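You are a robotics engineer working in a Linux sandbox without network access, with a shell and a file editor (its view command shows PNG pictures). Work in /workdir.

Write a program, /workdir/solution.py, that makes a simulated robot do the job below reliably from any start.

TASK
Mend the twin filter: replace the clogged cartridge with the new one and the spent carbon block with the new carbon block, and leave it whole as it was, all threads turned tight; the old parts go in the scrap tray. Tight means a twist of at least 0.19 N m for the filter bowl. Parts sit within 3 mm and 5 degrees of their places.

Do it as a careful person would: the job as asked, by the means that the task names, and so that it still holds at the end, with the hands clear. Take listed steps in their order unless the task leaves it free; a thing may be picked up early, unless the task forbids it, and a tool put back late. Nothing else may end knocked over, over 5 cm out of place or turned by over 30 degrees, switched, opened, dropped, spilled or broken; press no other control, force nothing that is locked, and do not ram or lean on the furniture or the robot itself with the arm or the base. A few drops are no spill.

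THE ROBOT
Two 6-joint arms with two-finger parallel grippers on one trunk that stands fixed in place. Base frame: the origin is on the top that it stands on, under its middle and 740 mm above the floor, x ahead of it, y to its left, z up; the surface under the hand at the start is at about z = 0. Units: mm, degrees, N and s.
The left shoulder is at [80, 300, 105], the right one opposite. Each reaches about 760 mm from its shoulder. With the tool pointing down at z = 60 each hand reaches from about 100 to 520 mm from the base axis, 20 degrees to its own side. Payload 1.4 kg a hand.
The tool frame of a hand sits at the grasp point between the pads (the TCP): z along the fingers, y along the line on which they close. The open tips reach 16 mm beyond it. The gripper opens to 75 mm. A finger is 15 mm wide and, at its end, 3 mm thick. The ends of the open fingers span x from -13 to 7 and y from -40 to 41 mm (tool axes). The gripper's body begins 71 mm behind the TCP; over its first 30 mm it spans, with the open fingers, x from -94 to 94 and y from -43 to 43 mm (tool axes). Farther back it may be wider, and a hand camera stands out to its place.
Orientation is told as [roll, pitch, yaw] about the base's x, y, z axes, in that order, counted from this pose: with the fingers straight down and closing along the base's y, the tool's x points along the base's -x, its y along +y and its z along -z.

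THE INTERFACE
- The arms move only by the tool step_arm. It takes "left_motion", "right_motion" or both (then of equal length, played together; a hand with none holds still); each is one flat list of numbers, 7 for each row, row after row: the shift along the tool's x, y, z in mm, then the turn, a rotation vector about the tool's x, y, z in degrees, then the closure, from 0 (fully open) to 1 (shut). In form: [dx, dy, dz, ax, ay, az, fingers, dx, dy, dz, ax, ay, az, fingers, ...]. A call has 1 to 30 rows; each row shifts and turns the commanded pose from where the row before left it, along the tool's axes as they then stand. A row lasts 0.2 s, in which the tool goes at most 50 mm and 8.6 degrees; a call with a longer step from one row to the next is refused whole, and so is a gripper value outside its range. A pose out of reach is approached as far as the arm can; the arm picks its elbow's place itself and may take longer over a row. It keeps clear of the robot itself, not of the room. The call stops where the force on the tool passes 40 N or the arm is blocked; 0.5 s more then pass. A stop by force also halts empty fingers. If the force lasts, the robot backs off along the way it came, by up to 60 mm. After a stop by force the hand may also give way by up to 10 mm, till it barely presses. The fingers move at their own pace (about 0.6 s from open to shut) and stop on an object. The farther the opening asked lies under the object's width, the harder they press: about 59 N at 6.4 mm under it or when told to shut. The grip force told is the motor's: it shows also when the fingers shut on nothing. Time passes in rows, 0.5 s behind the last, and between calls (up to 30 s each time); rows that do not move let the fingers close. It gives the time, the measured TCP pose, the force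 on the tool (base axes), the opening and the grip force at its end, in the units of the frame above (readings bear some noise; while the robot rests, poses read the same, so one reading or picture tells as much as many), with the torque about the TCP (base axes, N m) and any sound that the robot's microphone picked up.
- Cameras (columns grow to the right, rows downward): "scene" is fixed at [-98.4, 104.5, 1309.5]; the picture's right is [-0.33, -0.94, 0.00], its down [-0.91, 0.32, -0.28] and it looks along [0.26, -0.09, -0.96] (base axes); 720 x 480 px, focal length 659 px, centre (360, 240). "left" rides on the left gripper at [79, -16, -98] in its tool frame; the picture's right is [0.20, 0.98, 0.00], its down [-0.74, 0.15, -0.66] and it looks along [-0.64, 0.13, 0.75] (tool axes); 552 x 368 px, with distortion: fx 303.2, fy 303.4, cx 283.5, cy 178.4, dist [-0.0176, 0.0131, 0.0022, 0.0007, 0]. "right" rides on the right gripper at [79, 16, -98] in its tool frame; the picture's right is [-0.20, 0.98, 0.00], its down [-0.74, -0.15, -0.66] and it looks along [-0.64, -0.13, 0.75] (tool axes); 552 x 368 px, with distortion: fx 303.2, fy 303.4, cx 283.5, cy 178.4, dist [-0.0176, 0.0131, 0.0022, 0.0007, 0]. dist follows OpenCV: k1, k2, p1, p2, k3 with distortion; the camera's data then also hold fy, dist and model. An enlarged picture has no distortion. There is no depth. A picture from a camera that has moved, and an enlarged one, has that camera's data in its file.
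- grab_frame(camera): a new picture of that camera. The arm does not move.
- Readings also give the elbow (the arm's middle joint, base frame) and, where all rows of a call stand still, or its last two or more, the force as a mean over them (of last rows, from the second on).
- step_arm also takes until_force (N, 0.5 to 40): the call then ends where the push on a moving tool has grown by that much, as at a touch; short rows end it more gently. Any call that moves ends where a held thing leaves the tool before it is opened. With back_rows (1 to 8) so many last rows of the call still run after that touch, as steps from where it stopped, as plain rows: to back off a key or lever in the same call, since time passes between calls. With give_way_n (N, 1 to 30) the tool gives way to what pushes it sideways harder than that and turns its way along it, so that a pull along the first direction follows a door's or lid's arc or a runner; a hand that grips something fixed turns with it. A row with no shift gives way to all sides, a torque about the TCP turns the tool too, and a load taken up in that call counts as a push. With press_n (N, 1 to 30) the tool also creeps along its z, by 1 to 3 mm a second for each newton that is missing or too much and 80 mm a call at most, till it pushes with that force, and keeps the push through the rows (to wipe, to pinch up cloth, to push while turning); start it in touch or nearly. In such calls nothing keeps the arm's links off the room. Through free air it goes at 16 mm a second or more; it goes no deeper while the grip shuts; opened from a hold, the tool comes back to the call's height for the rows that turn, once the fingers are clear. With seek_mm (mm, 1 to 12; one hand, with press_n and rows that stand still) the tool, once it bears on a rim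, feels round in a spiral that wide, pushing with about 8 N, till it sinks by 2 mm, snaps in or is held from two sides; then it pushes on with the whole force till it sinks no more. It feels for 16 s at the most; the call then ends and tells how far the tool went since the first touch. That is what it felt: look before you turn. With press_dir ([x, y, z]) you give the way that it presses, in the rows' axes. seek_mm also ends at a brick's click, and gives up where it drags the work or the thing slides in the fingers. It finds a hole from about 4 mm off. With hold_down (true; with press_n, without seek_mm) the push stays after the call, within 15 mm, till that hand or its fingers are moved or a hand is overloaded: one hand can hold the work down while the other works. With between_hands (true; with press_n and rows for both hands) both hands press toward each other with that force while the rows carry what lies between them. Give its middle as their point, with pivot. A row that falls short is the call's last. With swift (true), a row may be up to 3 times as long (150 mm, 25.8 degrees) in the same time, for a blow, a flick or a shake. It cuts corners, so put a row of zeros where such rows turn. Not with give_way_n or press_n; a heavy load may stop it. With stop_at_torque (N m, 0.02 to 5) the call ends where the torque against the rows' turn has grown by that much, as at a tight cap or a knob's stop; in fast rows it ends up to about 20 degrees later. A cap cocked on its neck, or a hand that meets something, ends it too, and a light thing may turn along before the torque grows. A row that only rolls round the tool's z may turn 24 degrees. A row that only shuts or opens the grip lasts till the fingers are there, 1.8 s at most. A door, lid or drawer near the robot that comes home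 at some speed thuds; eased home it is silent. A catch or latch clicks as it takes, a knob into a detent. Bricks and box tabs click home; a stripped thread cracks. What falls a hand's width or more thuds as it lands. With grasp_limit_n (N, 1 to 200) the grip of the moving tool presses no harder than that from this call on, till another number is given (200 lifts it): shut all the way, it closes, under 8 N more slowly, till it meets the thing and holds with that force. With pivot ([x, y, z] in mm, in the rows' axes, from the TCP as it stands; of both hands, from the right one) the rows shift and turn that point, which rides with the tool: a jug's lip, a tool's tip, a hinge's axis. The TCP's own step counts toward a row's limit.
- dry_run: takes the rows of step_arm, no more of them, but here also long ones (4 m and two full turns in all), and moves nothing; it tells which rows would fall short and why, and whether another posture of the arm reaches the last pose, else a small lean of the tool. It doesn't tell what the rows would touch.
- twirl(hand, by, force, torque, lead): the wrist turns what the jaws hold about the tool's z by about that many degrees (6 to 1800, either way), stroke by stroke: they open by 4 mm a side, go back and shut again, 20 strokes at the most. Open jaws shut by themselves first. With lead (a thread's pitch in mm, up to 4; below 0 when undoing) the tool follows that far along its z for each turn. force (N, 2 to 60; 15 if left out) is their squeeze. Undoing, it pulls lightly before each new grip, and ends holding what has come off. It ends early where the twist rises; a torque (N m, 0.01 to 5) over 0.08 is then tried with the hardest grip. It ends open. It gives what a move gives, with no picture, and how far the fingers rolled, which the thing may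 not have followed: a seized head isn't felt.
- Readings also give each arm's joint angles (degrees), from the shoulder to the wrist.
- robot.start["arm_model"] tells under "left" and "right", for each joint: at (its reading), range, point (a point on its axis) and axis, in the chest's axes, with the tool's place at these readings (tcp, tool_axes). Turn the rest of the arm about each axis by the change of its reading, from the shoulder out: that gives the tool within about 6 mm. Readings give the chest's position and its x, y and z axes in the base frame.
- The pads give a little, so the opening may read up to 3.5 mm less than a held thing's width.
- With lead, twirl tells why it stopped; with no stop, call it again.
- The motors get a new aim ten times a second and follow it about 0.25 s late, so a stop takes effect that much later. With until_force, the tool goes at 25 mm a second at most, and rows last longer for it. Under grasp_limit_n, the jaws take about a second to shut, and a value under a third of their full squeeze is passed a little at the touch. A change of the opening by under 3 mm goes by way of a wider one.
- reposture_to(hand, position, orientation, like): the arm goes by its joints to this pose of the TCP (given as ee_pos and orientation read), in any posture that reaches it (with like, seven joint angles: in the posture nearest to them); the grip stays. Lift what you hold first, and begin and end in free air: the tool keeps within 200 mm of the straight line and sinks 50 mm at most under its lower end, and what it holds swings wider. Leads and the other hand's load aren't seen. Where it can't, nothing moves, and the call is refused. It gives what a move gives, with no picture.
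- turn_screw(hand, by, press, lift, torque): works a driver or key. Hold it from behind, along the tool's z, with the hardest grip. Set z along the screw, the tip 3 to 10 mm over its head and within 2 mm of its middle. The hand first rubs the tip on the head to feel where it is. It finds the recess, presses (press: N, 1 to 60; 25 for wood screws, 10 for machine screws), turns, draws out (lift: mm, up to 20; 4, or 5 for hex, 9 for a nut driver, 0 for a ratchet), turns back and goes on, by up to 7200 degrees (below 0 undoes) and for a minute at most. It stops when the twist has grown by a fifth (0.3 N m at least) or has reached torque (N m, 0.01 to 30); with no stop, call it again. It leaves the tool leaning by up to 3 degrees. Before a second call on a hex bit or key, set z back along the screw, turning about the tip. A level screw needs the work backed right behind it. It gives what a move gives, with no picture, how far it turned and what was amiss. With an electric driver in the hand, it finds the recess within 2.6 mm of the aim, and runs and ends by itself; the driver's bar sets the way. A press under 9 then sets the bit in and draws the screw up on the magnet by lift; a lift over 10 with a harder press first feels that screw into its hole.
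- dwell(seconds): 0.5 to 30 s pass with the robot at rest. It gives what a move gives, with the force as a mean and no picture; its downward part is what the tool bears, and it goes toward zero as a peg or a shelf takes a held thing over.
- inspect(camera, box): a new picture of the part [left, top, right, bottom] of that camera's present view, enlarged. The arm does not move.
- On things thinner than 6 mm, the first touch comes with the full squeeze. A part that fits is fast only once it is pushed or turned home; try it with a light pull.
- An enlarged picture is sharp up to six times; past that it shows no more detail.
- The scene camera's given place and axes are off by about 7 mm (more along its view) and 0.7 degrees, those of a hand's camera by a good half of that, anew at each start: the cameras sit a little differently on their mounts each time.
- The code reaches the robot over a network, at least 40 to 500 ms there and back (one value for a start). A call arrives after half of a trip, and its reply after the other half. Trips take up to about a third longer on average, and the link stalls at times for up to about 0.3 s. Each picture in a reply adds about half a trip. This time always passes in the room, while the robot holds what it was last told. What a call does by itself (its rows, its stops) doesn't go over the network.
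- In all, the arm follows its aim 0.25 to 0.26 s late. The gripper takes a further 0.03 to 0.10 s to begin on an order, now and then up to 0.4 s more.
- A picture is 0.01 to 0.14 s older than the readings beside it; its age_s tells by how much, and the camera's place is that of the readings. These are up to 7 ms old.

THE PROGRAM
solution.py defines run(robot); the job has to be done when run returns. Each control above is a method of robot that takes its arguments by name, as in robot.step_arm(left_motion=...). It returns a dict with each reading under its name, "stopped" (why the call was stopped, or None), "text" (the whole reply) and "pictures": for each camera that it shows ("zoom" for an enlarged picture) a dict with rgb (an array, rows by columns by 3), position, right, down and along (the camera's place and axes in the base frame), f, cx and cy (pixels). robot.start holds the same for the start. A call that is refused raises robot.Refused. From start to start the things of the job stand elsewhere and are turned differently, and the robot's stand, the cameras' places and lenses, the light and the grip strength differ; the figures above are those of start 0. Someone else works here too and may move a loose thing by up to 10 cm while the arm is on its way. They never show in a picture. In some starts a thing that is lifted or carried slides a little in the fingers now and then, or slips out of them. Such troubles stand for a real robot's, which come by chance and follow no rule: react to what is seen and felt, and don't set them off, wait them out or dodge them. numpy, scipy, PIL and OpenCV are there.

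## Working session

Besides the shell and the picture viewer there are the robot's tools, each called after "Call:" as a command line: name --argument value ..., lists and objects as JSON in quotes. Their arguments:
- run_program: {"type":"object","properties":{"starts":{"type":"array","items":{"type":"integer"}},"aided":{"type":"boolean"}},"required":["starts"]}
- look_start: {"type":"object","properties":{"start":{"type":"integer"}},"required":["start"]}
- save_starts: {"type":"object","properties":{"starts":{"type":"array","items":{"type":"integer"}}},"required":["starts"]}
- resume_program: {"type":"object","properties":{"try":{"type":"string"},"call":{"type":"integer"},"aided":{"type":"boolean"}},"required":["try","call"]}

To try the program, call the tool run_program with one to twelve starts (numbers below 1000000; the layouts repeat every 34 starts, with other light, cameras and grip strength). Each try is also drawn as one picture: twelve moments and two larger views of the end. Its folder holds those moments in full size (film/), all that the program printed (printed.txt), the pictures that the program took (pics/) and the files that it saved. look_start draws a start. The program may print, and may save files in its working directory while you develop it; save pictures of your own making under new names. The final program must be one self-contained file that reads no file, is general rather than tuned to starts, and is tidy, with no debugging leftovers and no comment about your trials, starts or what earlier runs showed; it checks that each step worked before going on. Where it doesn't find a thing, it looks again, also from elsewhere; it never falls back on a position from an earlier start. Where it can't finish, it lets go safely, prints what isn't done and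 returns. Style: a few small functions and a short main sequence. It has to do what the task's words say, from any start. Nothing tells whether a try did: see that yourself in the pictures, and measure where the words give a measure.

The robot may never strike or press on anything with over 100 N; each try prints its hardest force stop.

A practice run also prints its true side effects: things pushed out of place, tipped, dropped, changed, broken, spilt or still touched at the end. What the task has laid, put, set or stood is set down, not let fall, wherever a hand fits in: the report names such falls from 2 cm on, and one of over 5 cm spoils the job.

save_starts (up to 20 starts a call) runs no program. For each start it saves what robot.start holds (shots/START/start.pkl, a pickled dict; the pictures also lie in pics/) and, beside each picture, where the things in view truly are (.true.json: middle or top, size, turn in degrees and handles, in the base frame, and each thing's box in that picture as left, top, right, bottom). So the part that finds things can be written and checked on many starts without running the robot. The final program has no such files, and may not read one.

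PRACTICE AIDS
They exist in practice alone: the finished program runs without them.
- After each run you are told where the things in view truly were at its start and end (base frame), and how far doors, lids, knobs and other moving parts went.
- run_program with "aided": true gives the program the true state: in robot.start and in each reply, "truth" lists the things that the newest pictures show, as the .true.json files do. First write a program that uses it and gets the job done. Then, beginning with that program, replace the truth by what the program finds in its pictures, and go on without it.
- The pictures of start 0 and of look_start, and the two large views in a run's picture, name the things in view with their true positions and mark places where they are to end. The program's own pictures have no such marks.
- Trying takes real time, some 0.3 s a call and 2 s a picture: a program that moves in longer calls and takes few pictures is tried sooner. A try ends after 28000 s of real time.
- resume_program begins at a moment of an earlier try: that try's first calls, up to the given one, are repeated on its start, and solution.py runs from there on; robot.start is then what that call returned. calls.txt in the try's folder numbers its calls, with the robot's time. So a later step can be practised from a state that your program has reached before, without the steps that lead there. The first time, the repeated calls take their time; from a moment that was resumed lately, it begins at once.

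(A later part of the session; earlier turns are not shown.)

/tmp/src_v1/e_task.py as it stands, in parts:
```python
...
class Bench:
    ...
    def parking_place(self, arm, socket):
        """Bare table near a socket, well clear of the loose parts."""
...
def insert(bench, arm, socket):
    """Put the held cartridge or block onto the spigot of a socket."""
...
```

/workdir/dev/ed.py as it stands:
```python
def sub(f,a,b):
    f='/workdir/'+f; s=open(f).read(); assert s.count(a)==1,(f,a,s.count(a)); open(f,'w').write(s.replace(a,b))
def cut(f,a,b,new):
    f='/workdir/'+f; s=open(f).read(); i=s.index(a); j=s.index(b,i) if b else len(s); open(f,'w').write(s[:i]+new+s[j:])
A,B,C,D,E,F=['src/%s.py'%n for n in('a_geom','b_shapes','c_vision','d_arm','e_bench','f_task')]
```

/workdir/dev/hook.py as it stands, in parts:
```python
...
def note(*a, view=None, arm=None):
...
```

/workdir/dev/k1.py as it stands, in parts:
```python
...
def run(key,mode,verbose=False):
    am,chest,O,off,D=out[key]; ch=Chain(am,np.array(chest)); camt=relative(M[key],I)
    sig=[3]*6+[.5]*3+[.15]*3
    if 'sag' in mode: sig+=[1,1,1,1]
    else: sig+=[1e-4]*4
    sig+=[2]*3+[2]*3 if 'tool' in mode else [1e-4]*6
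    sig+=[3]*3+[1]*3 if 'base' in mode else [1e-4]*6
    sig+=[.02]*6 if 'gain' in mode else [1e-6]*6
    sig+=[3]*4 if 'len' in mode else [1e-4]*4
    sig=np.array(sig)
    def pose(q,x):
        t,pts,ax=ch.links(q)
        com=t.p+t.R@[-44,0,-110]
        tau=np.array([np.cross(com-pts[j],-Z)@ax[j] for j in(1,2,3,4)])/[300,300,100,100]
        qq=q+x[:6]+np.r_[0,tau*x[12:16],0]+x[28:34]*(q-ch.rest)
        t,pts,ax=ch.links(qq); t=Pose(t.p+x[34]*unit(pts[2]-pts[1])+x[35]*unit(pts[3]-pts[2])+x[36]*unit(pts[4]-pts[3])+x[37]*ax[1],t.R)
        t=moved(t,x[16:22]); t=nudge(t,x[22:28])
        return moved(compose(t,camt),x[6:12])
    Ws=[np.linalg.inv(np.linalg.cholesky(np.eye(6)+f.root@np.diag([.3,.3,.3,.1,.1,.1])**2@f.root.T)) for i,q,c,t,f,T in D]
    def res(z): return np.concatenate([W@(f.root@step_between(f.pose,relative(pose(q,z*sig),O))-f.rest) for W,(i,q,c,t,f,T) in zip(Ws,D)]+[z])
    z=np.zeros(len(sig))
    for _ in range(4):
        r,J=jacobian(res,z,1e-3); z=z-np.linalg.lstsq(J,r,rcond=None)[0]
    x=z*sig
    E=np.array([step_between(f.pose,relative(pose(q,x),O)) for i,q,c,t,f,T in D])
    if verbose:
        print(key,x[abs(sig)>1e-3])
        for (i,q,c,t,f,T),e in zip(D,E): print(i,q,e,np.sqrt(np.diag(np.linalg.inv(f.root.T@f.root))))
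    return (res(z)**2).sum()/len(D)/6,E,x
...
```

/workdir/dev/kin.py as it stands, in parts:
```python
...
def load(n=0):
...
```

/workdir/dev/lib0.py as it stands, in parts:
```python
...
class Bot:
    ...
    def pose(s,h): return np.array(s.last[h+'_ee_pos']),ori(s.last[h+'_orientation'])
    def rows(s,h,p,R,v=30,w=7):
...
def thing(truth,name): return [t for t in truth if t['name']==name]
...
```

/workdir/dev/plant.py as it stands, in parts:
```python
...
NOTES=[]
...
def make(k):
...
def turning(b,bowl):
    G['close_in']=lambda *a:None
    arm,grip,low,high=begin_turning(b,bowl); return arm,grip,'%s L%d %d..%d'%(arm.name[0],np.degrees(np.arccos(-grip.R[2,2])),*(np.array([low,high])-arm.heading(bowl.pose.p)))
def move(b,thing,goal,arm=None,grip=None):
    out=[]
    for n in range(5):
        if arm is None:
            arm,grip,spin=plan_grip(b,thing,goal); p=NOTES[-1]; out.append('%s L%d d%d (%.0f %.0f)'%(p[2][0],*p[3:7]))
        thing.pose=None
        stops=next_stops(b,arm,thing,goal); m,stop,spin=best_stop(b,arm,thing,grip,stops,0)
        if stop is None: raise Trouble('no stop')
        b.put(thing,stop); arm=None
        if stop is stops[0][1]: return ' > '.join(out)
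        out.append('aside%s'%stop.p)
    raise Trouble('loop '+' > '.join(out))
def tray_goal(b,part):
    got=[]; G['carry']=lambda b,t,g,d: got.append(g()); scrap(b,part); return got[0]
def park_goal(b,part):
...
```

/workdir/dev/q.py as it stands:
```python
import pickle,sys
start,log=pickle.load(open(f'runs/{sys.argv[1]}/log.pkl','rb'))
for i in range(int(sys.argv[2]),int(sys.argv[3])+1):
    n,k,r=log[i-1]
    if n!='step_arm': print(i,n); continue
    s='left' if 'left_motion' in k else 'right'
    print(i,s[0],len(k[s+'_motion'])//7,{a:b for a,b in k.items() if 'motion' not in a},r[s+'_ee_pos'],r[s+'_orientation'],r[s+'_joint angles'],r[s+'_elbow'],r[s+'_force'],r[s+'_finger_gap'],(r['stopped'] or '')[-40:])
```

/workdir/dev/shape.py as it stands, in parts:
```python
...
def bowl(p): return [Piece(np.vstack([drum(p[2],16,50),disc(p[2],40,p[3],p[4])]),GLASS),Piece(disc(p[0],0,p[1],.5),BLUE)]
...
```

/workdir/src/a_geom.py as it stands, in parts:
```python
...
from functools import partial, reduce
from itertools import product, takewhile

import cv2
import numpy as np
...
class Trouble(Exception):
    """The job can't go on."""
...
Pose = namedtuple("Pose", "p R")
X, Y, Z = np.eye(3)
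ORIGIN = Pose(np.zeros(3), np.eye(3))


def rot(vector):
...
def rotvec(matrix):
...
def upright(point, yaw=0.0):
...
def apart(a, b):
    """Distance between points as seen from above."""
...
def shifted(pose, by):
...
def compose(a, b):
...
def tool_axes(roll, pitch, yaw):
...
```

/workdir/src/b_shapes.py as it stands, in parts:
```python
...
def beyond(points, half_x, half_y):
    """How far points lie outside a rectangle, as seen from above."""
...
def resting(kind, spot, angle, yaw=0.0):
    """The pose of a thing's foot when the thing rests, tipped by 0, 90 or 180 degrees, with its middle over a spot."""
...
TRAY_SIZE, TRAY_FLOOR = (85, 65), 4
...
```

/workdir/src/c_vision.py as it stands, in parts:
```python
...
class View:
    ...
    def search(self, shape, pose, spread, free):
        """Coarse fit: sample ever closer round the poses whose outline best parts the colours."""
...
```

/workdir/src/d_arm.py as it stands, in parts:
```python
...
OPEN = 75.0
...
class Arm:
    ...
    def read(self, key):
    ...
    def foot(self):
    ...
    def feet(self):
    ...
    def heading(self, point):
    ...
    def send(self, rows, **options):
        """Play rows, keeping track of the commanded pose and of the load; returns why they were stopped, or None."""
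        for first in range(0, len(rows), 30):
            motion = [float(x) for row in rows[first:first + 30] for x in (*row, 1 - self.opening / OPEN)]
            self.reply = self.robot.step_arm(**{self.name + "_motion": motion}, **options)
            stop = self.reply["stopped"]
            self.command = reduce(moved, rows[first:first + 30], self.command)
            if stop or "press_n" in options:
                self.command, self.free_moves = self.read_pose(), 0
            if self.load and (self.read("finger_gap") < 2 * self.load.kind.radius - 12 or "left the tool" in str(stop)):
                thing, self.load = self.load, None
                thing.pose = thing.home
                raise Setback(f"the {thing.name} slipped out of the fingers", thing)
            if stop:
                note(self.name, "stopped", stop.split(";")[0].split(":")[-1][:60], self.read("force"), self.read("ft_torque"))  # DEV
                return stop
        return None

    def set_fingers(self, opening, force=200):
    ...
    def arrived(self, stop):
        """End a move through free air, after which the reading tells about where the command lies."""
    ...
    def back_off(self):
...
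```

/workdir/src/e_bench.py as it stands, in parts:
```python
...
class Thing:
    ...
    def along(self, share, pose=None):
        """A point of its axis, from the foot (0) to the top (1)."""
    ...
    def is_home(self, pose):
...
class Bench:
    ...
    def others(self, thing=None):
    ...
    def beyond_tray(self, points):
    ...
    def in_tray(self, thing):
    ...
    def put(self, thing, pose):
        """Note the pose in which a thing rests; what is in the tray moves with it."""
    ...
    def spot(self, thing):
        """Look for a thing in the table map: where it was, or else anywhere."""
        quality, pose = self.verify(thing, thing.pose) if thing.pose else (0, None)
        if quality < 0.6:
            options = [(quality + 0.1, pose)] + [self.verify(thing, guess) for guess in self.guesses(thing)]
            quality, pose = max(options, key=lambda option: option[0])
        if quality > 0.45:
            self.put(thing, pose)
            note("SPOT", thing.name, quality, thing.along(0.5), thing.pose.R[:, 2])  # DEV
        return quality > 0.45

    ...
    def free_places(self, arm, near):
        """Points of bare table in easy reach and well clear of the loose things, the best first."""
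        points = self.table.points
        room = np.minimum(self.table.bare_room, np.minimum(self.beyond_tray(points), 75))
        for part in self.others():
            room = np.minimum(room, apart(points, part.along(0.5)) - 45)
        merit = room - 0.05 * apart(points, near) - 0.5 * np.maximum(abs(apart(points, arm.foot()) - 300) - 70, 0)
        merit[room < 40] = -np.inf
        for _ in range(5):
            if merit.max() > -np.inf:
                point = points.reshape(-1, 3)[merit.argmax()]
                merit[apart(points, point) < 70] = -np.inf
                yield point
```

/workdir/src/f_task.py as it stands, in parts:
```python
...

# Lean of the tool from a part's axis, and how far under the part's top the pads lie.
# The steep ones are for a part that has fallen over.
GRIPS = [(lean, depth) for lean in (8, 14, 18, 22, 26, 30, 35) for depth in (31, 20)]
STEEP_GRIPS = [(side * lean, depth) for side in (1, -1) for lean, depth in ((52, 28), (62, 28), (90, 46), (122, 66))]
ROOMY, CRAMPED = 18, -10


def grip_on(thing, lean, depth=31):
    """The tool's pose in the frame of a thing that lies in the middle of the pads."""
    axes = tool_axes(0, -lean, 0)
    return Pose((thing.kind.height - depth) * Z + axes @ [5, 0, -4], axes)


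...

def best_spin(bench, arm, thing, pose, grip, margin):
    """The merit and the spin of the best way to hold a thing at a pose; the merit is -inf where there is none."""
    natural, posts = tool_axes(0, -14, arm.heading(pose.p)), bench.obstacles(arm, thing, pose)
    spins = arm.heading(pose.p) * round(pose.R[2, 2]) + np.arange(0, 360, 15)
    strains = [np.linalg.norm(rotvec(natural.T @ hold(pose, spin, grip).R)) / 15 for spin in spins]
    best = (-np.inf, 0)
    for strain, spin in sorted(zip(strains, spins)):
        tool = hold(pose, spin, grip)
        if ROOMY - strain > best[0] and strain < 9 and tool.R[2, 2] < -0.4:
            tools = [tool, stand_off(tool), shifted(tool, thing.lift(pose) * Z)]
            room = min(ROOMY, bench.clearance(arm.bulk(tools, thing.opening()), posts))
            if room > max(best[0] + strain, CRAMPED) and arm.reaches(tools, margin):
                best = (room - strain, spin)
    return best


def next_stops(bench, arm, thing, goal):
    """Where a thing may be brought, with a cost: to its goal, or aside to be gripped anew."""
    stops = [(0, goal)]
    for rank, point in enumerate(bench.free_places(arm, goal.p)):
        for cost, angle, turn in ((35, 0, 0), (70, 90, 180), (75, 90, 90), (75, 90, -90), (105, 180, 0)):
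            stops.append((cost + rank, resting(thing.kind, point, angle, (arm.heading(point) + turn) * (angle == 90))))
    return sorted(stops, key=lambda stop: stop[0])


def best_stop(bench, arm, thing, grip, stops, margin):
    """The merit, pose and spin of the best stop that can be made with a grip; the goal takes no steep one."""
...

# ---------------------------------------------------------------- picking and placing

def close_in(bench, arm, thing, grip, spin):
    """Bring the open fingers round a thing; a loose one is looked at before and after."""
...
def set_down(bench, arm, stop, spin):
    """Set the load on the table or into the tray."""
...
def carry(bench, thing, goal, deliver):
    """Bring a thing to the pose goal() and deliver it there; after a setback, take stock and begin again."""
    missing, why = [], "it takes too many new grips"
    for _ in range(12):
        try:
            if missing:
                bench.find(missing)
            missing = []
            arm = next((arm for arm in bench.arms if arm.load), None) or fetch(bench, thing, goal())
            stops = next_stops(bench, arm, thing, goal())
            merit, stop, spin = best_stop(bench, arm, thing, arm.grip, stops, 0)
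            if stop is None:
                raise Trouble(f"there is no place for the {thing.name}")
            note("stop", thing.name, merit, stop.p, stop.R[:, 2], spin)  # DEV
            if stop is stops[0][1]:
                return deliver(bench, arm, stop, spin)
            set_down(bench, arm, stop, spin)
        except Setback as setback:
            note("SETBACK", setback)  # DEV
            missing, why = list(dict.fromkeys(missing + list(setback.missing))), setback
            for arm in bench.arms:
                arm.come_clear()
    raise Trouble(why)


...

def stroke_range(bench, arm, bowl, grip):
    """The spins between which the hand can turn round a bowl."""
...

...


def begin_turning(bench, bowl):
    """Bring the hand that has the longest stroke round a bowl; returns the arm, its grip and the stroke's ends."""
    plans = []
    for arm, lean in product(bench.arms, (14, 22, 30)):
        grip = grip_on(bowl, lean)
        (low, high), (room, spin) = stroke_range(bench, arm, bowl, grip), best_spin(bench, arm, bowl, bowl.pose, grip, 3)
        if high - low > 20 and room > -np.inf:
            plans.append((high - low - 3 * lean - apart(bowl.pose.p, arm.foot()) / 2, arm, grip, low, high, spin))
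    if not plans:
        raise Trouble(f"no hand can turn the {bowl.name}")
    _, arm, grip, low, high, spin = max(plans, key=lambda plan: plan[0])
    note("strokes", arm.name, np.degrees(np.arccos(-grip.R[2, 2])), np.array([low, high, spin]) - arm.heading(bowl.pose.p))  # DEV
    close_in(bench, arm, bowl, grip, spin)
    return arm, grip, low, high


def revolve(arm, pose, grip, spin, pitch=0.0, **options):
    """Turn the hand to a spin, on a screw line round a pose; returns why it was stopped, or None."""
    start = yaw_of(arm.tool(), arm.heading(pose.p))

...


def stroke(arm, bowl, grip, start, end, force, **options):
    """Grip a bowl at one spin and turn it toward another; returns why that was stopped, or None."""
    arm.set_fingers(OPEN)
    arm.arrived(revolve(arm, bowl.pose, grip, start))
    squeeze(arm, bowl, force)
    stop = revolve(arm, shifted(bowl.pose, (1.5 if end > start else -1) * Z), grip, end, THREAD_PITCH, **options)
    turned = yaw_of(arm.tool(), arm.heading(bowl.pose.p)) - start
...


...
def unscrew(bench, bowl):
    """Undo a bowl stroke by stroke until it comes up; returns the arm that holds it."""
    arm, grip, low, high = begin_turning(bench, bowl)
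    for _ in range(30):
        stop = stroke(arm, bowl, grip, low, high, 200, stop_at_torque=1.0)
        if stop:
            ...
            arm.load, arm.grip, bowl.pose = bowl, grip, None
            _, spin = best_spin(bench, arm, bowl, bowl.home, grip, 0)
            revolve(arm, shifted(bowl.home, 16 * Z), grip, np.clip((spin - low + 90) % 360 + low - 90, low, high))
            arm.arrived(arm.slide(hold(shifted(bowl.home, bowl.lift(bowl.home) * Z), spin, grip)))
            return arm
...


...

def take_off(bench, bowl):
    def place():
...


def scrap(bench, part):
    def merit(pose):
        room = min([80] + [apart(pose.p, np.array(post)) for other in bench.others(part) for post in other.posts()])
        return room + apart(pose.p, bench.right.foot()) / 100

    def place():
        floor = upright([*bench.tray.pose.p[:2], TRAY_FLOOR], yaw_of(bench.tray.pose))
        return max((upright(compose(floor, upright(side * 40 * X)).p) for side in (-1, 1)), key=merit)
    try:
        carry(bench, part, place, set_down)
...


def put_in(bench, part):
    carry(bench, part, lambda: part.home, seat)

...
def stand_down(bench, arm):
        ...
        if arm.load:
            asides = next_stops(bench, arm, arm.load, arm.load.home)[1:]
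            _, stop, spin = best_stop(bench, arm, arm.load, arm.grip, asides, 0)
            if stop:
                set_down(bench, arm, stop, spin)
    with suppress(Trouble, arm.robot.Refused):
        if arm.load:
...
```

```bash
cd /workdir; python dev/tr.py 021_start38 231 235 "filter bowl" | cut -c1-420;  python dev/tr.py 021_start10 388 392 "filter bowl" | cut -c1-420; python dev/q.py 021_start38 232 234; python dev/q.py 021_start10 388 391; grep -h " fit " runs/021_*/notes.txt | awk '$(NF)~/#/' | python -c "
import sys,re,collections
d=collections.defaultdict(list)
for l in sys.stdin:
    m=re.search(r'fit (\D+) (\d+) ([\d.]+) ([\d.]+)',l)
    if m[2]=='4': d[m[1]].append((round(float(m[3])/(float(m[4])+1e-9),2),int(float(m[4]))))
for k,v in d.items(): print(k,sorted(v))
"
```

```text
231 353.9 l 1 [354.1, 65.6, 100.3] 55.0 33.5 [([360.0, 72.0, 80.0], 0), ([360.0, -32.0, 80.0], 0)] left joints allow a turn about the tool's z of: [220.0, -20.0]
232 354.9 l 1 grasp_limit_n=200 [353.9, 66.3, 99.1] 74.9 0.1 [([360.0, 72.0, 80.0], 0), ([360.0, -32.0, 80.0], 0)] left joints allow a turn about the tool's z of: [220.0, -20.0]
233 356.6 l 5 [342.9, 50.4, 142.2] 74.9 0.1 [([360.0, 72.0, 80.0], 0), ([360.0, -32.0, 80.0], 0)] left hand out of reach, approached as far as the arm can: row 5 (row 5: joint 4 at its end (1 is at the shoulder); short by 13.0 mm and 0.0 degrees) l
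234 357.4 l 1 [342.9, 50.4, 142.2] 74.9 0.1 [([360.0, 72.0, 80.0], 0), ([360.0, -32.0, 80.0], 0)] left joints allow a turn about the tool's z of: [10.0, -20.0]
235 grab_frame [([360.0, 72.0, 80.0], 0), ([360.0, -32.0, 80.0], 0)]
388 612.6 l 1 [303.4, 7.6, 101.5] 55.5 33.0 [([310.0, 122.0, 80.0], 0), ([310.0, 18.0, 80.0], 0)] left joints allow a turn about the tool's z of: [220.0, -20.0]
389 613.6 l 1 grasp_limit_n=200 [302.9, 7.6, 101.7] 74.5 0.2 [([310.0, 122.0, 80.0], 0), ([310.0, 18.0, 80.0], 0)] left joints allow a turn about the tool's z of: [220.0, -20.0]
390 615.4 l 5 [289.0, -5.1, 145.7] 74.5 0.1 [([310.0, 122.0, 80.0], 0), ([310.0, 18.0, 80.0], 0)] left hand out of reach, approached as far as the arm can: row 5 (row 5: joint 4 at its end (1 is at the shoulder); short by 13.0 mm and 0.0 degrees) l
391 616.1 l 1 [288.5, -5.8, 145.7] 74.5 0.0 [([310.0, 122.0, 80.0], 0), ([310.0, 18.0, 80.0], 0)] left joints allow a turn about the tool's z of: [0.0, -10.0]
392 grab_frame [([310.0, 122.0, 80.0], 0), ([310.0, 18.0, 80.0], 0)]
232 l 1 {'grasp_limit_n': 200} [353.9, 66.3, 99.1] [0.1, -19.2, 51.2] [40.5, 23.4, 0.0, 81.0, 76.3, 109.2, 91.9] [155.1, 219.0, 347.1] [0.8, -0.9, 0.0] 74.9 
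233 l 5 {} [342.9, 50.4, 142.2] [-0.3, -19.2, 51.7] [43.5, 24.9, 0.0, 69.1, 87.6, 109.2, 95.4] [155.1, 210.1, 344.9] [-0.3, 0.6, -1.9] 74.9 
234 l 1 {} [342.9, 50.4, 142.2] [-0.3, -19.2, 51.7] [43.5, 24.9, 0.0, 69.0, 87.6, 109.2, 95.4] [155.1, 210.1, 344.9] [-0.3, 1.1, -0.2] 74.9 
388 l 1 {} [303.4, 7.6, 101.5] [-2.3, -20.6, 44.5] [52.9, 23.2, 0.0, 80.8, 76.4, 110.7, 97.1] [135.0, 201.0, 348.0] [0.0, 0.4, -0.1] 55.5 
389 l 1 {'grasp_limit_n': 200} [302.9, 7.6, 101.7] [-1.8, -20.6, 42.2] [52.9, 23.2, 0.0, 80.8, 76.1, 110.6, 94.8] [135.0, 201.0, 348.0] [0.5, 0.4, 0.4] 74.5 
390 l 5 {} [289.0, -5.1, 145.7] [-1.8, -20.5, 42.0] [55.8, 25.0, 0.0, 68.2, 87.8, 110.6, 97.6] [133.8, 190.9, 344.1] [-1.0, 3.6, -2.5] 74.5 
391 l 1 {} [288.5, -5.8, 145.7] [-1.9, -20.5, 41.9] [55.9, 24.9, 0.0, 68.2, 87.7, 110.6, 97.6] [133.8, 190.9, 344.1] [-0.6, 1.2, -0.3] 74.5 
sediment bowl [(0.48, 100), (0.49, 136), (0.55, 136), (0.56, 169), (0.62, 131), (0.62, 133), (0.64, 132), (0.66, 188), (0.75, 127), (0.75, 169), (0.8, 139), (0.87, 184), (0.88, 130), (0.88, 134), (0.88, 136), (0.93, 138)]
scrap tray [(0.51, 105), (0.65, 109), (0.78, 90), (0.84, 84), (0.9, 85), (0.9, 88), (0.93, 93), (0.95, 79), (0.98, 74)]
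clogged cartridge [(0.9, 74), (0.93, 70), (0.94, 75), (0.97, 74)]
new cartridge [(0.49, 86), (0.66, 72), (0.71, 92), (0.75, 72), (0.75, 75), (0.75, 78), (0.77, 70), (0.79, 98), (0.8, 85), (0.87, 65), (0.93, 75), (0.94, 73)]
carbon bowl [(0.0, 126), (0.5, 138), (0.52, 140), (0.56, 128), (0.59, 128), (0.66, 129), (0.75, 133), (0.78, 180), (0.79, 183), (0.8, 175), (0.81, 170), (0.83, 126), (0.84, 128), (0.85, 133), (0.87, 123), (0.87, 132), (0.88, 136)]
spent carbon block [(0.47, 79), (0.53, 100), (0.57, 96), (0.6, 98)]
new carbon block [(0.49, 95), (0.66, 94), (0.73, 93), (0.73, 101), (0.75, 99), (0.78, 95), (0.8, 125), (0.82, 117), (0.84, 93), (0.85, 136), (0.93, 127), (0.99, 99)]
```

```bash
cd /workdir; python - <<'EOF'
import sys; sys.path.insert(0,'dev')
from ed import *
cut(F,'def begin_turning','def revolve','''def begin_turning(bench, bowl):
    """Bring the hand that has the longest stroke round a bowl."""
    plans = []
    for arm, lean in product(bench.arms, (14, 22, 30)):
        grip = grip_on(bowl, lean)
        low, high = stroke_range(bench, arm, bowl, grip)
        merit, spin = best_spin(bench, arm, bowl, bowl.pose, grip, 3)
        if merit > -np.inf and low < spin < high:
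            plans.append((high - low - 3 * lean - apart(bowl.pose.p, arm.foot()) / 2, Turning(arm, grip, low, spin, high)))
    if not plans:
        raise Trouble(f"no hand can turn the {bowl.name}")
    turning = max(plans, key=lambda plan: plan[0])[1]
    note("strokes", turning.arm.name, np.degrees(np.arccos(-turning.grip.R[2, 2])), np.array(turning[2:]) - turning.arm.heading(bowl.pose.p))  # DEV
    close_in(bench, turning.arm, bowl, turning.grip, turning.spin)
    return turning


''')
sub(F,'''def stroke_range(''','''# A hand turns a bowl between the spins low and high; it comes and goes at a spin between them.
Turning = namedtuple("Turning", "arm grip low spin high")


def stroke_range(''')
sub(F,"np.arange(0, 360, 15)\n    strains","np.arange(-180, 180, 15)\n    strains")
sub(F,'''    arm, grip, low, high = begin_turning(bench, bowl)
    for _ in range(30):
        stop =''','''    arm, grip, low, spin, high = begin_turning(bench, bowl)
    for _ in range(30):
        stop =''')
sub(F,'''            _, spin = best_spin(bench, arm, bowl, bowl.home, grip, 0)
            revolve(arm, shifted(bowl.home, 16 * Z), grip, np.clip((spin - low + 90) % 360 + low - 90, low, high))
''','''            revolve(arm, shifted(bowl.home, 16 * Z), grip, spin)
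''')
sub(F,"    arm, grip, low, high = begin_turning(bench, bowl)\n","    arm, grip, low, spin, high = begin_turning(bench, bowl)\n")
sub(F,'''    arm.set_fingers(OPEN)
    arm.back_off()
    seen''','''    arm.set_fingers(OPEN)
    arm.arrived(revolve(arm, bowl.pose, grip, spin))
    arm.back_off()
    seen''')
sub('dev/plant.py',"arm,grip,low,high=begin","arm,grip,low,spin,high=begin")
EOF
cat > dev/plant2.py <<'EOF'
import sys; sys.path.insert(0,'/workdir/dev')
from plant import *
def trial(n):
    rng=np.random.default_rng(n); k=rng.choice([k for k in range(34) if k!=15]); b,O=make(k); t0=time.process_time()
    side=rng.integers(2); bowl,old,new=b.bowls[side],b.old[side],b.new[side]
    if side: b.new[0].pose=b.new[0].home; b.old[0].pose=tray_goal(b,b.old[0])
    bowl.pose=None; bowl.pose=park_goal(b,bowl); what=rng.integers(3); thing=[bowl,old,new][what]
    if what!=1: old.pose=tray_goal(b,old)
    if what==0: new.pose=new.home
    thing.pose=None
    for _ in range(1000):
        p=np.array([rng.uniform(-280,150),rng.uniform(-330,260),0]); ang=90 if rng.random()<.85 else 180
        thing.pose=resting(thing.kind,p,ang,rng.uniform(0,360)*(ang==90))
        P=np.array([thing.along(s) for s in np.linspace(0,1,7)]); r=thing.kind.radius
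        posts=np.array([q for o in b.others(thing) for q in o.posts()]+b.right.feet())
        if beyond(P,50,100).min()>r and b.beyond_tray(P).min()>r and (apart(P[:,None],posts)-posts[:,2]).min()>r and (p+O)[0]>40: break
    s='%d L%d %s base%s rel%s ang%d yaw%d gapbase %d: '%(n,k,thing.name,(p+O)[:2],p[:2],ang,np.degrees(np.arctan2(*thing.pose.R[1::-1,2])),beyond(P,50,100).min()-r)
    try: s+=move(b,thing,tray_goal(b,old) if what==1 else thing.home)
    except Trouble as e: s+='TROUBLE %s'%e
    return s+' cpu %d'%(time.process_time()-t0)
if __name__=='__main__':
    from multiprocessing import Pool
    print('\n'.join(Pool().map(trial,range(int(sys.argv[1]),int(sys.argv[2])),1)))
EOF
time python dev/plant2.py 0 40
```

```text
0 L29 spent carbon block base[ 431. -358.] rel[  71. -328.] ang180 yaw0 gapbase 207: r L-122 d66 (15 -65) > aside[ -66. -294.   21.] > r L-90 d46 (13 -53) > aside[  37. -344.   21.] > r L-52 d28 (16 -25) > aside[  -8. -334.    0.] > r L18 d31 (18 17) cpu 3
1 L16 new carbon block base[142. 200.] rel[-218.  230.] ang90 yaw152 gapbase 106: r L-122 d66 (11 -67) > aside[-199.   91.   21.] > l L-62 d28 (-4 -27) > aside[-196.   46.    0.] > r L14 d31 (18 15) cpu 2
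2 L28 sediment bowl base[262.  64.] rel[-98.  44.] ang180 yaw0 gapbase 18: l L-122 d66 (15 -63) > aside[-94. 162.  29.] > l L52 d28 (11 -20) > aside[-128.   52.    0.] > l L18 d31 (18 18) cpu 3
3 L27 sediment bowl base[347. 304.] rel[ 37. 234.] ang90 yaw-126 gapbase 63: l L-62 d28 (15 -29) > aside[ -2. 190.   0.] > l L14 d31 (18 18) cpu 2
4 L24 new carbon block base[418.  22.] rel[108. -48.] ang90 yaw-75 gapbase 25: r L-52 d28 (-3 -26) > aside[-126. -126.    0.] > l L14 d31 (18 18) cpu 1
5 L23 carbon bowl base[252. -91.] rel[ -58. -161.] ang90 yaw138 gapbase 9: r L62 d28 (1 -21) > aside[-126.  -54.    0.] > l L18 d31 (18 18) cpu 2
6 L14 spent carbon block base[139. -39.] rel[-121. -109.] ang180 yaw0 gapbase 50: TROUBLE loop l L-122 d66 (-9 -63) > aside[ 36. 235.  21.] > l L-122 d66 (12 -64) > aside[ 36. 235.  21.] > l L-122 d66 (12 -64) > aside[ 36. 235.  21.] > l L-122 d66 (12 -64) > aside[ 36. 235.  21.] > l L-122 d66 (12 -64) > aside[ 36. 235.  21.] cpu 3
7 L32 new carbon block base[210. -96.] rel[-150. -166.] ang90 yaw160 gapbase 55: l L-62 d28 (-1 -26) > aside[-244.    2.    0.] > l L14 d31 (18 18) cpu 3
8 L24 sediment bowl base[167. 205.] rel[-143.  135.] ang180 yaw0 gapbase 63: r L-122 d66 (14 -64) > aside[ -83. -201.   29.] > r L-90 d46 (13 -53) > aside[ -15. -164.   29.] > r L-62 d28 (-4 -27) > aside[-126. -174.    0.] > l L14 d31 (18 18) cpu 4
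9 L13 new carbon block base[350. 282.] rel[ 90. 212.] ang90 yaw157 gapbase 73: l L-62 d28 (17 -26) > aside[ 28. 190.   0.] > l L14 d31 (18 18) cpu 2
10 L26 carbon bowl base[326. 237.] rel[ 16. 167.] ang90 yaw-15 gapbase 23: l L90 d46 (17 -64) > aside[-79. -33.  29.] > l L-62 d28 (-5 -27) > aside[-194.   -2.    0.] > l L18 d31 (18 18) cpu 2
11 L4 new cartridge base[239.  -8.] rel[-121.  -28.] ang90 yaw99 gapbase 43: l L-52 d28 (16 -27) > aside[-128.  124.    0.] > l L14 d31 (18 18) cpu 2
12 L21 new cartridge base[ 161. -154.] rel[-199. -224.] ang90 yaw82 gapbase 121: l L-52 d28 (16 -28) > aside[  0. 190.   0.] > l L14 d31 (18 18) cpu 1
13 L30 new carbon block base[451.  58.] rel[141. -12.] ang90 yaw-2 gapbase 24: TROUBLE loop l L122 d66 (12 -66) > aside[  5. 235.  21.] > l L-122 d66 (12 -66) > aside[  5. 235.  21.] > l L-122 d66 (12 -66) > aside[  5. 235.  21.] > l L-122 d66 (12 -66) > aside[  5. 235.  21.] > l L-122 d66 (12 -66) > aside[  5. 235.  21.] cpu 4
14 L4 spent carbon block base[382. 197.] rel[ 22. 177.] ang90 yaw-162 gapbase 42: l L-52 d28 (15 -25) > aside[-128.   68.    0.] > r L14 d31 (18 16) cpu 2
15 L31 new carbon block base[ 178. -234.] rel[-132. -304.] ang90 yaw52 gapbase 145: l L-62 d28 (15 -27) > aside[ -2. 190.   0.] > l L14 d31 (18 18) cpu 2
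16 L18 new carbon block base[356. 194.] rel[ 96. 174.] ang90 yaw-71 gapbase 35: r L-52 d28 (15 -34) > aside[ -36. -196.    0.] > r L14 d31 (17 15) cpu 2
17 L25 carbon bowl base[139.  46.] rel[-171.   26.] ang90 yaw0 gapbase 40: r L90 d46 (12 -64) > aside[-79. -73.  29.] > r L-62 d28 (-7 -41) > aside[-126. -124.    0.] > l L22 d31 (17 17) cpu 2
18 L30 sediment bowl base[ 151. -211.] rel[-159. -281.] ang180 yaw0 gapbase 151: l L-122 d66 (15 -67) > aside[  6. 241.  29.] > r L-52 d28 (5 -30) > aside[-190. -130.    0.] > l L14 d31 (18 18) cpu 2
19 L20 clogged cartridge base[ 198. -225.] rel[-162. -295.] ang90 yaw-101 gapbase 128: r L-52 d28 (-6 -30) > aside[-224.  -22.    0.] > r L14 d31 (18 18) cpu 2
20 L30 sediment bowl base[231. -85.] rel[ -79. -155.] ang180 yaw0 gapbase 25: l L-122 d66 (15 -67) > aside[  6. 241.  29.] > r L-52 d28 (5 -30) > aside[-190. -130.    0.] > l L14 d31 (18 18) cpu 3
21 L9 spent carbon block base[ 262. -194.] rel[ -98. -264.] ang180 yaw0 gapbase 142: r L-122 d66 (13 -64) > aside[-162. -177.   21.] > l L-90 d46 (15 -53) > aside[-215. -175.   21.] > l L-62 d28 (13 -27) > aside[-12. 190.   0.] > l L14 d31 (18 -17) > aside[-224. -130.    0.] > r L14 d31 (18 16) cpu 6
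22 L26 clogged cartridge base[ 68. 125.] rel[-242.   55.] ang90 yaw-4 gapbase 125: TROUBLE loop r L-90 d46 (3 -54) > aside[-173. -102.   21.] > r L-90 d46 (17 -54) > aside[-173. -102.   21.] > r L-90 d46 (17 -54) > aside[-173. -102.   21.] > r L-90 d46 (17 -54) > aside[-173. -102.   21.] > r L-90 d46 (17 -54) > aside[-173. -102.   21.] cpu 2
23 L1 spent carbon block base[ 159. -104.] rel[-101. -124.] ang90 yaw163 gapbase 11: l L-90 d46 (-5 -54) > aside[100. 186.  21.] > l L-62 d28 (8 -26) > aside[ 56. 200.   0.] > r L35 d31 (16 16) cpu 4
24 L12 new cartridge base[ 193. -206.] rel[-117. -226.] ang90 yaw158 gapbase 89: r L-52 d28 (10 -26) > aside[-126.  -68.    0.] > l L14 d31 (18 18) cpu 2
25 L17 new cartridge base[123. -43.] rel[-187. -113.] ang90 yaw69 gapbase 99: l L-62 d28 (-3 -27) > aside[106. 186.   0.] > l L14 d31 (18 18) cpu 2
26 L29 clogged cartridge base[109.  61.] rel[-251.   91.] ang90 yaw-162 gapbase 136: l L122 d66 (2 -65) > aside[ 60. 241.  21.] > l L-62 d28 (12 -27) > aside[ 44. 198.   0.] > r L35 d31 (17 17) cpu 4
27 L0 carbon bowl base[ 82. -69.] rel[-228. -139.] ang180 yaw0 gapbase 148: r L122 d66 (4 -64) > aside[-174.  -35.   29.] > r L-62 d28 (12 -37) > aside[-182.  -10.    0.] > l L18 d31 (18 18) cpu 3
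28 L22 carbon bowl base[ 309. -291.] rel[  49. -311.] ang90 yaw118 gapbase 136: r L-62 d28 (14 -27) > aside[  64. -200.    0.] > r L22 d31 (16 15) cpu 2
29 L31 clogged cartridge base[199. -36.] rel[-111. -106.] ang90 yaw85 gapbase 36: l L-90 d46 (6 -53) > aside[ 88. 184.  21.] > l L-62 d28 (17 -27) > aside[ 42. 190.   0.] > l L22 d31 (17 2) cpu 3
30 L3 new cartridge base[120. -10.] rel[-240.   20.] ang90 yaw-47 gapbase 138: r L-52 d28 (14 -25) > aside[-128.  -70.    0.] > l L14 d31 (18 18) cpu 1
31 L19 spent carbon block base[  52. -156.] rel[-258. -226.] ang180 yaw0 gapbase 186: TROUBLE loop l L-122 d66 (13 -63) > aside[ 99. 236.  21.] > l L-62 d28 (12 -26) > aside[ 94. 190.   0.] > l L14 d31 (18 -17) > aside[ 94. 190.   0.] > l L14 d31 (18 -17) > aside[ 94. 190.   0.] > l L14 d31 (18 -17) > aside[ 94. 190.   0.] cpu 9
32 L29 new cartridge base[ 242. -169.] rel[-118. -139.] ang90 yaw-9 gapbase 23: r L90 d46 (-14 -66) > aside[ -81. -363.   21.] > r L52 d28 (-8 -20) > aside[-232.  -10.    0.] > l L14 d31 (18 18) cpu 1
33 L30 clogged cartridge base[ 134. -231.] rel[-176. -301.] ang90 yaw123 gapbase 141: TROUBLE no hand can take hold of the clogged cartridge cpu 0
34 L2 sediment bowl base[84. 74.] rel[-176.   54.] ang90 yaw-76 gapbase 83: r L-52 d28 (-4 -33) > aside[  60. -180.    0.] > r L22 d31 (16 17) cpu 2
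35 L3 new cartridge base[482. 199.] rel[122. 229.] ang90 yaw0 gapbase 107: l L122 d66 (16 -64) > aside[ 19. 240.  21.] > l L-62 d28 (12 -26) > aside[  0. 198.   0.] > l L14 d31 (18 18) cpu 3
36 L12 clogged cartridge base[260. 206.] rel[-50. 186.] ang90 yaw51 gapbase 29: l L52 d28 (11 -21) > aside[-194.  -88.    0.] > r L14 d31 (18 16) cpu 2
37 L5 spent carbon block base[ 60. 155.] rel[-250.   85.] ang90 yaw162 gapbase 135: l L52 d28 (7 -21) > aside[ 74. 190.   0.] > l L14 d31 (18 -17) > aside[-202. -146.    0.] > r L14 d31 (18 16) cpu 5
38 L8 sediment bowl base[73. 62.] rel[-237.   -8.] ang180 yaw0 gapbase 157: l L-122 d66 (14 -65) > aside[  6. 241.  29.] > r L-62 d28 (13 -37) > aside[  30. -434.    0.] > r L30 d31 (13 17) cpu 3
39 L33 carbon bowl base[ 138. -129.] rel[-222. -149.] ang90 yaw-75 gapbase 128: r L-52 d28 (15 -29) > aside[-216.   36.    0.] > l L26 d31 (17 17) cpu 1
real	1m5.132s
user	2m6.582s
sys	0m0.269s
```

```bash
cd /workdir; python - <<'EOF'
import sys; sys.path.insert(0,'dev')
from ed import *
cut(F,"# Lean of the tool from","def grip_on",'''# Lean of the tool from a part's axis, and how far under the part's top the pads lie.
# The steep ones are for a part that has fallen over.
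GRIPS = [(lean, depth) for lean in (8, 14, 18, 22, 26, 30, 35) for depth in (31, 20)]
GRIPS += [(side * lean, depth) for side in (1, -1) for lean, depth in ((52, 28), (62, 28), (90, 46), (122, 66))]

# Room round the hand: more than ROOMY is of no use, less than CRAMPED won't do.
ROOMY, AMPLE, CRAMPED = 18, 5, -6


''')
sub(F,'''    best = (-np.inf, 0)
    for strain''','''    best, steepest = (-np.inf, 0), -0.7 if thing.is_home(pose) else -0.4
    for strain''')
sub(F,"tool.R[2, 2] < -0.4:","tool.R[2, 2] < steepest:")
cut(F,"def next_stops","# ---------------------------------------------------------------- picking",'''def best_stop(bench, arm, thing, stops, grip, margin):
    """The merit, pose and spin of the first good stop for a grip, or else of the best."""
    best = (-np.inf, None, 0)
    for stop in stops:
        if best[0] < 2 * AMPLE:
            merit, spin = best_spin(bench, arm, thing, stop, grip, margin)
            best = max(best, (merit, stop, spin), key=first)
    return best


def carriers(bench, thing, stops):
    """The arms and grips that can leave a thing at one of the stops, with their merits."""
    found = []
    for arm, (lean, depth) in product(bench.arms, GRIPS):
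        grip = grip_on(thing, lean, depth)
        merit, stop, _ = best_stop(bench, arm, thing, stops, grip, 5)
        if stop:
            effort = min(abs(lean - 14) / 4, 6) + 6 * (depth < 25) + stretch(arm, stop)
            found.append((merit - effort, arm, grip))
    return found


def stages(bench, thing, goal):
    """Stops and their carriers, each lot one grip farther from the goal: the goal, stood aside, laid aside."""
    hands = carriers(bench, thing, [goal])
    yield [goal], hands
    places = [point for arm in bench.arms for point in bench.free_places(arm, goal.p)]
    for angle, yaws in ((0, [0]), (90, range(0, 360, 45))):
        poses = [resting(thing.kind, point, angle, yaw) for point in places for yaw in yaws]
        stops = [pose for pose in poses
                 if any(best_spin(bench, arm, thing, pose, grip, 8)[0] > AMPLE for _, arm, grip in hands)]
        hands = carriers(bench, thing, stops)
        yield stops, hands


def plan_grip(bench, thing, goal):
    """The arm, grip and spin that bring a thing farthest on its way to the goal."""
    plans = []
    for regrips, (_, hands) in enumerate(stages(bench, thing, goal)):
        for there, arm, grip in hands:
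            here, spin = best_spin(bench, arm, thing, thing.pose, grip, 5)
            if here > -np.inf:
                plans.append((here + there - stretch(arm, thing.pose) - 15 * regrips, here, arm, grip, spin))
        if plans and max(plans, key=first)[1] > 0:
            break
    if not plans:
        raise Trouble(f"no hand can take hold of the {thing.name}")
    m, here, arm, grip, spin = max(plans, key=first); note("PLAN", thing.name, arm.name, round(-rotvec(grip.R @ tool_axes(0, 0, 0).T)[1]), round(thing.kind.height - grip.p[2]), here, m, regrips)  # DEV
    return max(plans, key=first)[2:]


def plan_stop(bench, arm, goal):
    """The pose nearest to the goal, and the spin, at which the load can be left as it is held."""
    for stops, _ in stages(bench, arm.load, goal):
        merit, stop, spin = best_stop(bench, arm, arm.load, stops, arm.grip, 0)
        if merit > (-np.inf if stop is goal else 0):
            note("stop", arm.load.name, merit, stop.p, stop.R[:, 2], spin)  # DEV
            return stop, spin
    raise Trouble(f"there is no place for the {arm.load.name}")


''')
sub(F,'''def best_spin(''','''def stretch(arm, pose):
    """A cost for working far from an arm's foot, or very near it."""
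    distance = apart(pose.p, arm.foot())
    return max(distance - 250, 0) / 40 + max(210 - distance, 0) / 10


def best_spin(''')
sub(F,'''            stops = next_stops(bench, arm, thing, goal())
            merit, stop, spin = best_stop(bench, arm, thing, arm.grip, stops, 0)
            if stop is None:
                raise Trouble(f"there is no place for the {thing.name}")
            note("stop", thing.name, merit, stop.p, stop.R[:, 2], spin)  # DEV
            if stop is stops[0][1]:
''','''            target = goal()
            stop, spin = plan_stop(bench, arm, target)
            if stop is target:
''')
sub(F,'''            asides = next_stops(bench, arm, arm.load, arm.load.home)[1:]
            _, stop, spin = best_stop(bench, arm, arm.load, arm.grip, asides, 0)
            if stop:
                set_down(bench, arm, stop, spin)
''','''            set_down(bench, arm, *plan_stop(bench, arm, parking_place(bench, arm.load)))
''')
cut(F,"def take_off","def scrap",'''def parking_place(bench, part):
    arm = min(bench.arms, key=lambda arm: apart(part.home.p, arm.foot()))
    for point in bench.free_places(arm, part.home.p):
        return upright(point)
    raise Trouble(f"there is no room for the {part.name}")


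def tray_place(bench, part):
    """The end of the tray that is free, the far one first."""
    def merit(pose):
        room = [apart(pose.p, np.array(post)) for other in bench.others(part) for post in other.posts()]
        return min(80, *room) + apart(pose.p, bench.right.foot()) / 100
    ends = (compose(bench.tray.pose, upright(side * 40 * X)).p for side in (-1, 1))
    return max((upright([x, y, TRAY_FLOOR]) for x, y, _ in ends), key=merit)


def take_off(bench, bowl):
    carry(bench, bowl, partial(parking_place, bench, bowl), set_down)


''')
cut(F,"def scrap","def put_in",'''def scrap(bench, part):
    try:
        carry(bench, part, partial(tray_place, bench, part), set_down)
    except Trouble:
        if not bench.in_tray(part):
            raise


''')
for f in (E,F):
    s=open(f).read().replace("key=lambda plan: plan[0]","key=first").replace("key=lambda option: option[0]","key=first"); open(f,'w').write(s)
sub(A,"from itertools import product, takewhile\n","from itertools import product, takewhile\nfrom operator import itemgetter\n")
sub(A,"ORIGIN = Pose(np.zeros(3), np.eye(3))\n","ORIGIN = Pose(np.zeros(3), np.eye(3))\nfirst = itemgetter(0)\n")
sub(D,'''        for first in range(0, len(rows), 30):
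            motion = [float(x) for row in rows[first:first + 30] for x''','''        for batch in (rows[k:k + 30] for k in range(0, len(rows), 30)):
            motion = [float(x) for row in batch for x''')
sub(D,"reduce(moved, rows[first:first + 30], self.command)","reduce(moved, batch, self.command)")
sub(E,"        for _ in range(5):\n            if merit.max()","        for _ in range(4):\n            if merit.max()")
cut('dev/plant.py',"def move(","def job",'''def move(b,thing,goal,arm=None,grip=None):
    out=[]
    for n in range(5):
        if arm is None:
            arm,grip,spin=plan_grip(b,thing,goal); p=NOTES[-1]; out.append('%s L%d d%d (%.0f %.0f)'%(p[2][0],*p[3:7]))
        thing.pose=None; arm.load,arm.grip=thing,grip
        stop,spin=plan_stop(b,arm,goal); arm.load=None
        b.put(thing,stop); arm=None
        if stop is goal: return ' > '.join(out)
        out.append('aside%s'%stop.p)
    raise Trouble('loop '+' > '.join(out))
tray_goal,park_goal=tray_place,parking_place
''')
EOF
time python dev/plant2.py 0 40
```

```text
0 L29 spent carbon block base[ 431. -358.] rel[  71. -328.] ang180 yaw0 gapbase 207: r L122 d72 (-11 -53) > aside[-161.  129.   21.] > l L62 d31 (11 9) cpu 24
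1 L16 new carbon block base[142. 200.] rel[-218.  230.] ang90 yaw152 gapbase 106: TROUBLE there is no place for the new carbon block cpu 20
2 L28 sediment bowl base[262.  64.] rel[-98.  44.] ang180 yaw0 gapbase 18: l L-122 d64 (15 -12) > aside[-164.   16.   29.] > l L-62 d22 (13 -0) > aside[-196.   32.    0.] > l L18 d29 (18 31) cpu 35
3 L27 sediment bowl base[347. 304.] rel[ 37. 234.] ang90 yaw-126 gapbase 63: l L-62 d22 (15 1) > aside[-194.   -2.    0.] > l L14 d28 (18 35) cpu 7
4 L24 new carbon block base[418.  22.] rel[108. -48.] ang90 yaw-75 gapbase 25: l L122 d72 (5 -20) > aside[-126.   -8.   21.] > r L-52 d22 (16 2) > aside[-146. -122.    0.] > l L14 d28 (18 30) cpu 26
5 L23 carbon bowl base[252. -91.] rel[ -58. -161.] ang90 yaw138 gapbase 9: r L62 d31 (1 -9) > aside[-126.  -54.    0.] > l L18 d29 (18 30) cpu 5
6 L14 spent carbon block base[139. -39.] rel[-121. -109.] ang180 yaw0 gapbase 50: TROUBLE no hand can take hold of the spent carbon block cpu 13
7 L32 new carbon block base[210. -96.] rel[-150. -166.] ang90 yaw160 gapbase 55: r L-90 d41 (14 -12) > aside[-233.  -93.   21.] > r L-52 d22 (14 2) > aside[-200. -126.    0.] > l L14 d28 (18 29) cpu 27
8 L24 sediment bowl base[167. 205.] rel[-143.  135.] ang180 yaw0 gapbase 63: r L-122 d64 (14 -20) > aside[ -54. -249.   29.] > l L-62 d22 (16 -4) > aside[ 70. 190.   0.] > l L14 d28 (18 33) cpu 42
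9 L13 new carbon block base[350. 282.] rel[ 90. 212.] ang90 yaw157 gapbase 73: l L-62 d22 (17 1) > aside[ 28. 190.   0.] > l L14 d28 (18 34) cpu 8
10 L26 carbon bowl base[326. 237.] rel[ 16. 167.] ang90 yaw-15 gapbase 23: l L122 d72 (14 -6) > aside[-126.   -3.   29.] > r L-52 d22 (16 -1) > aside[-146. -122.    0.] > l L18 d29 (18 28) cpu 27
11 L4 new cartridge base[239.  -8.] rel[-121.  -28.] ang90 yaw99 gapbase 43: l L-62 d22 (16 1) > aside[-128.  124.    0.] > l L14 d28 (18 33) cpu 7
12 L21 new cartridge base[ 161. -154.] rel[-199. -224.] ang90 yaw82 gapbase 121: l L-52 d22 (16 -3) > aside[-128. -142.    0.] > l L14 d28 (18 29) cpu 5
13 L30 new carbon block base[451.  58.] rel[141. -12.] ang90 yaw-2 gapbase 24: TROUBLE no hand can take hold of the new carbon block cpu 10
14 L4 spent carbon block base[382. 197.] rel[ 22. 177.] ang90 yaw-162 gapbase 42: r L-52 d22 (15 6) cpu 2
15 L31 new carbon block base[ 178. -234.] rel[-132. -304.] ang90 yaw52 gapbase 145: l L-62 d22 (15 -6) > aside[ -2. 190.   0.] > l L14 d28 (18 33) cpu 9
16 L18 new carbon block base[356. 194.] rel[ 96. 174.] ang90 yaw-71 gapbase 35: r L-52 d22 (15 -12) > aside[108.  76.   0.] > l L14 d28 (18 30) cpu 11
17 L25 carbon bowl base[139.  46.] rel[-171.   26.] ang90 yaw0 gapbase 40: l L90 d51 (10 -13) > aside[-90. -16.  29.] > l L62 d31 (13 3) > aside[-126.  -52.    0.] > l L22 d29 (17 26) cpu 27
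18 L30 sediment bowl base[ 151. -211.] rel[-159. -281.] ang180 yaw0 gapbase 151: TROUBLE no hand can take hold of the sediment bowl cpu 10
19 L20 clogged cartridge base[ 198. -225.] rel[-162. -295.] ang90 yaw-101 gapbase 128: l L122 d72 (16 -11) > aside[-229.  -17.   21.] > r L62 d31 (7 8) cpu 23
20 L30 sediment bowl base[231. -85.] rel[ -79. -155.] ang180 yaw0 gapbase 25: l L122 d72 (10 -17) > aside[-126.   85.   29.] > r L-52 d22 (16 -1) > aside[-126.   34.    0.] > l L14 d28 (18 35) cpu 28
21 L9 spent carbon block base[ 262. -194.] rel[ -98. -264.] ang180 yaw0 gapbase 142: l L122 d72 (9 -19) > aside[-277.   27.   21.] > r L-62 d22 (10 -7) > aside[-204. -158.    0.] > r L14 d28 (18 33) cpu 28
22 L26 clogged cartridge base[ 68. 125.] rel[-242.   55.] ang90 yaw-4 gapbase 125: r L-90 d41 (3 -25) > aside[  -5. -235.   21.] > r L-52 d22 (-3 -7) cpu 32
23 L1 spent carbon block base[ 159. -104.] rel[-101. -124.] ang90 yaw163 gapbase 11: r L-90 d41 (-6 -28) > aside[ 134. -432.   21.] > r L-62 d22 (16 -7) cpu 23
24 L12 new cartridge base[ 193. -206.] rel[-117. -226.] ang90 yaw158 gapbase 89: r L-52 d22 (10 -4) > aside[-126.  -68.    0.] > l L14 d28 (18 31) cpu 10
25 L17 new cartridge base[123. -43.] rel[-187. -113.] ang90 yaw69 gapbase 99: l L-90 d41 (16 -9) > aside[-80.  66.  21.] > l L-52 d22 (15 1) > aside[-206.   14.    0.] > l L14 d28 (18 35) cpu 29
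26 L29 clogged cartridge base[109.  61.] rel[-251.   91.] ang90 yaw-162 gapbase 136: l L122 d72 (2 -22) > aside[-232.   32.   21.] > r L-62 d22 (8 2) cpu 23
27 L0 carbon bowl base[ 82. -69.] rel[-228. -139.] ang180 yaw0 gapbase 148: r L122 d72 (4 -17) > aside[-126. -105.   29.] > l L-62 d22 (16 2) > aside[-194.   -2.    0.] > l L18 d29 (18 31) cpu 26
28 L22 carbon bowl base[ 309. -291.] rel[  49. -311.] ang90 yaw118 gapbase 136: r L-62 d22 (14 0) > aside[  64. -200.    0.] > r L22 d29 (16 26) cpu 9
29 L31 clogged cartridge base[199. -36.] rel[-111. -106.] ang90 yaw85 gapbase 36: r L90 d51 (12 -13) > aside[-159.  -53.   21.] > r L62 d31 (-6 -2) cpu 41
30 L3 new cartridge base[120. -10.] rel[-240.   20.] ang90 yaw-47 gapbase 138: r L-52 d22 (14 1) > aside[-128.  -70.    0.] > r L14 d28 (17 30) cpu 12
31 L19 spent carbon block base[  52. -156.] rel[-258. -226.] ang180 yaw0 gapbase 186: l L122 d72 (-14 -52) > aside[ 94. 144.  21.] > l L62 d31 (11 -7) cpu 26
32 L29 new cartridge base[ 242. -169.] rel[-118. -139.] ang90 yaw-9 gapbase 23: TROUBLE no hand can take hold of the new cartridge cpu 13
33 L30 clogged cartridge base[ 134. -231.] rel[-176. -301.] ang90 yaw123 gapbase 141: TROUBLE no hand can take hold of the clogged cartridge cpu 13
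34 L2 sediment bowl base[84. 74.] rel[-176.   54.] ang90 yaw-76 gapbase 83: TROUBLE loop l L90 d51 (6 -20) > aside[-128.  103.   29.] > r L-62 d22 (11 -11) > aside[-128.  103.   29.] > r L-62 d22 (11 -11) > aside[-128.  103.   29.] > r L-62 d22 (11 -11) > aside[-128.  103.   29.] > r L-62 d22 (11 -11) > aside[-128.  103.   29.] cpu 88
35 L3 new cartridge base[482. 199.] rel[122. 229.] ang90 yaw0 gapbase 107: l L122 d72 (16 -12) > aside[  0. 244.  21.] > r L-62 d22 (16 -5) > aside[-128.  -70.    0.] > r L14 d28 (17 30) cpu 34
36 L12 clogged cartridge base[260. 206.] rel[-50. 186.] ang90 yaw51 gapbase 29: l L62 d31 (12 -6) cpu 2
37 L5 spent carbon block base[ 60. 155.] rel[-250.   85.] ang90 yaw162 gapbase 135: l L62 d31 (7 -13) cpu 2
38 L8 sediment bowl base[73. 62.] rel[-237.   -8.] ang180 yaw0 gapbase 157: l L122 d72 (6 -14) > aside[ 70. 139.  29.] > l L52 d29 (11 2) > aside[-126.   34.    0.] > l L14 d28 (18 35) cpu 30
39 L33 carbon bowl base[ 138. -129.] rel[-222. -149.] ang90 yaw-75 gapbase 128: r L-52 d22 (15 1) > aside[-128.  100.    0.] > l L26 d30 (17 26) cpu 5
real	7m0.163s
user	13m53.424s
sys	0m0.315s
```

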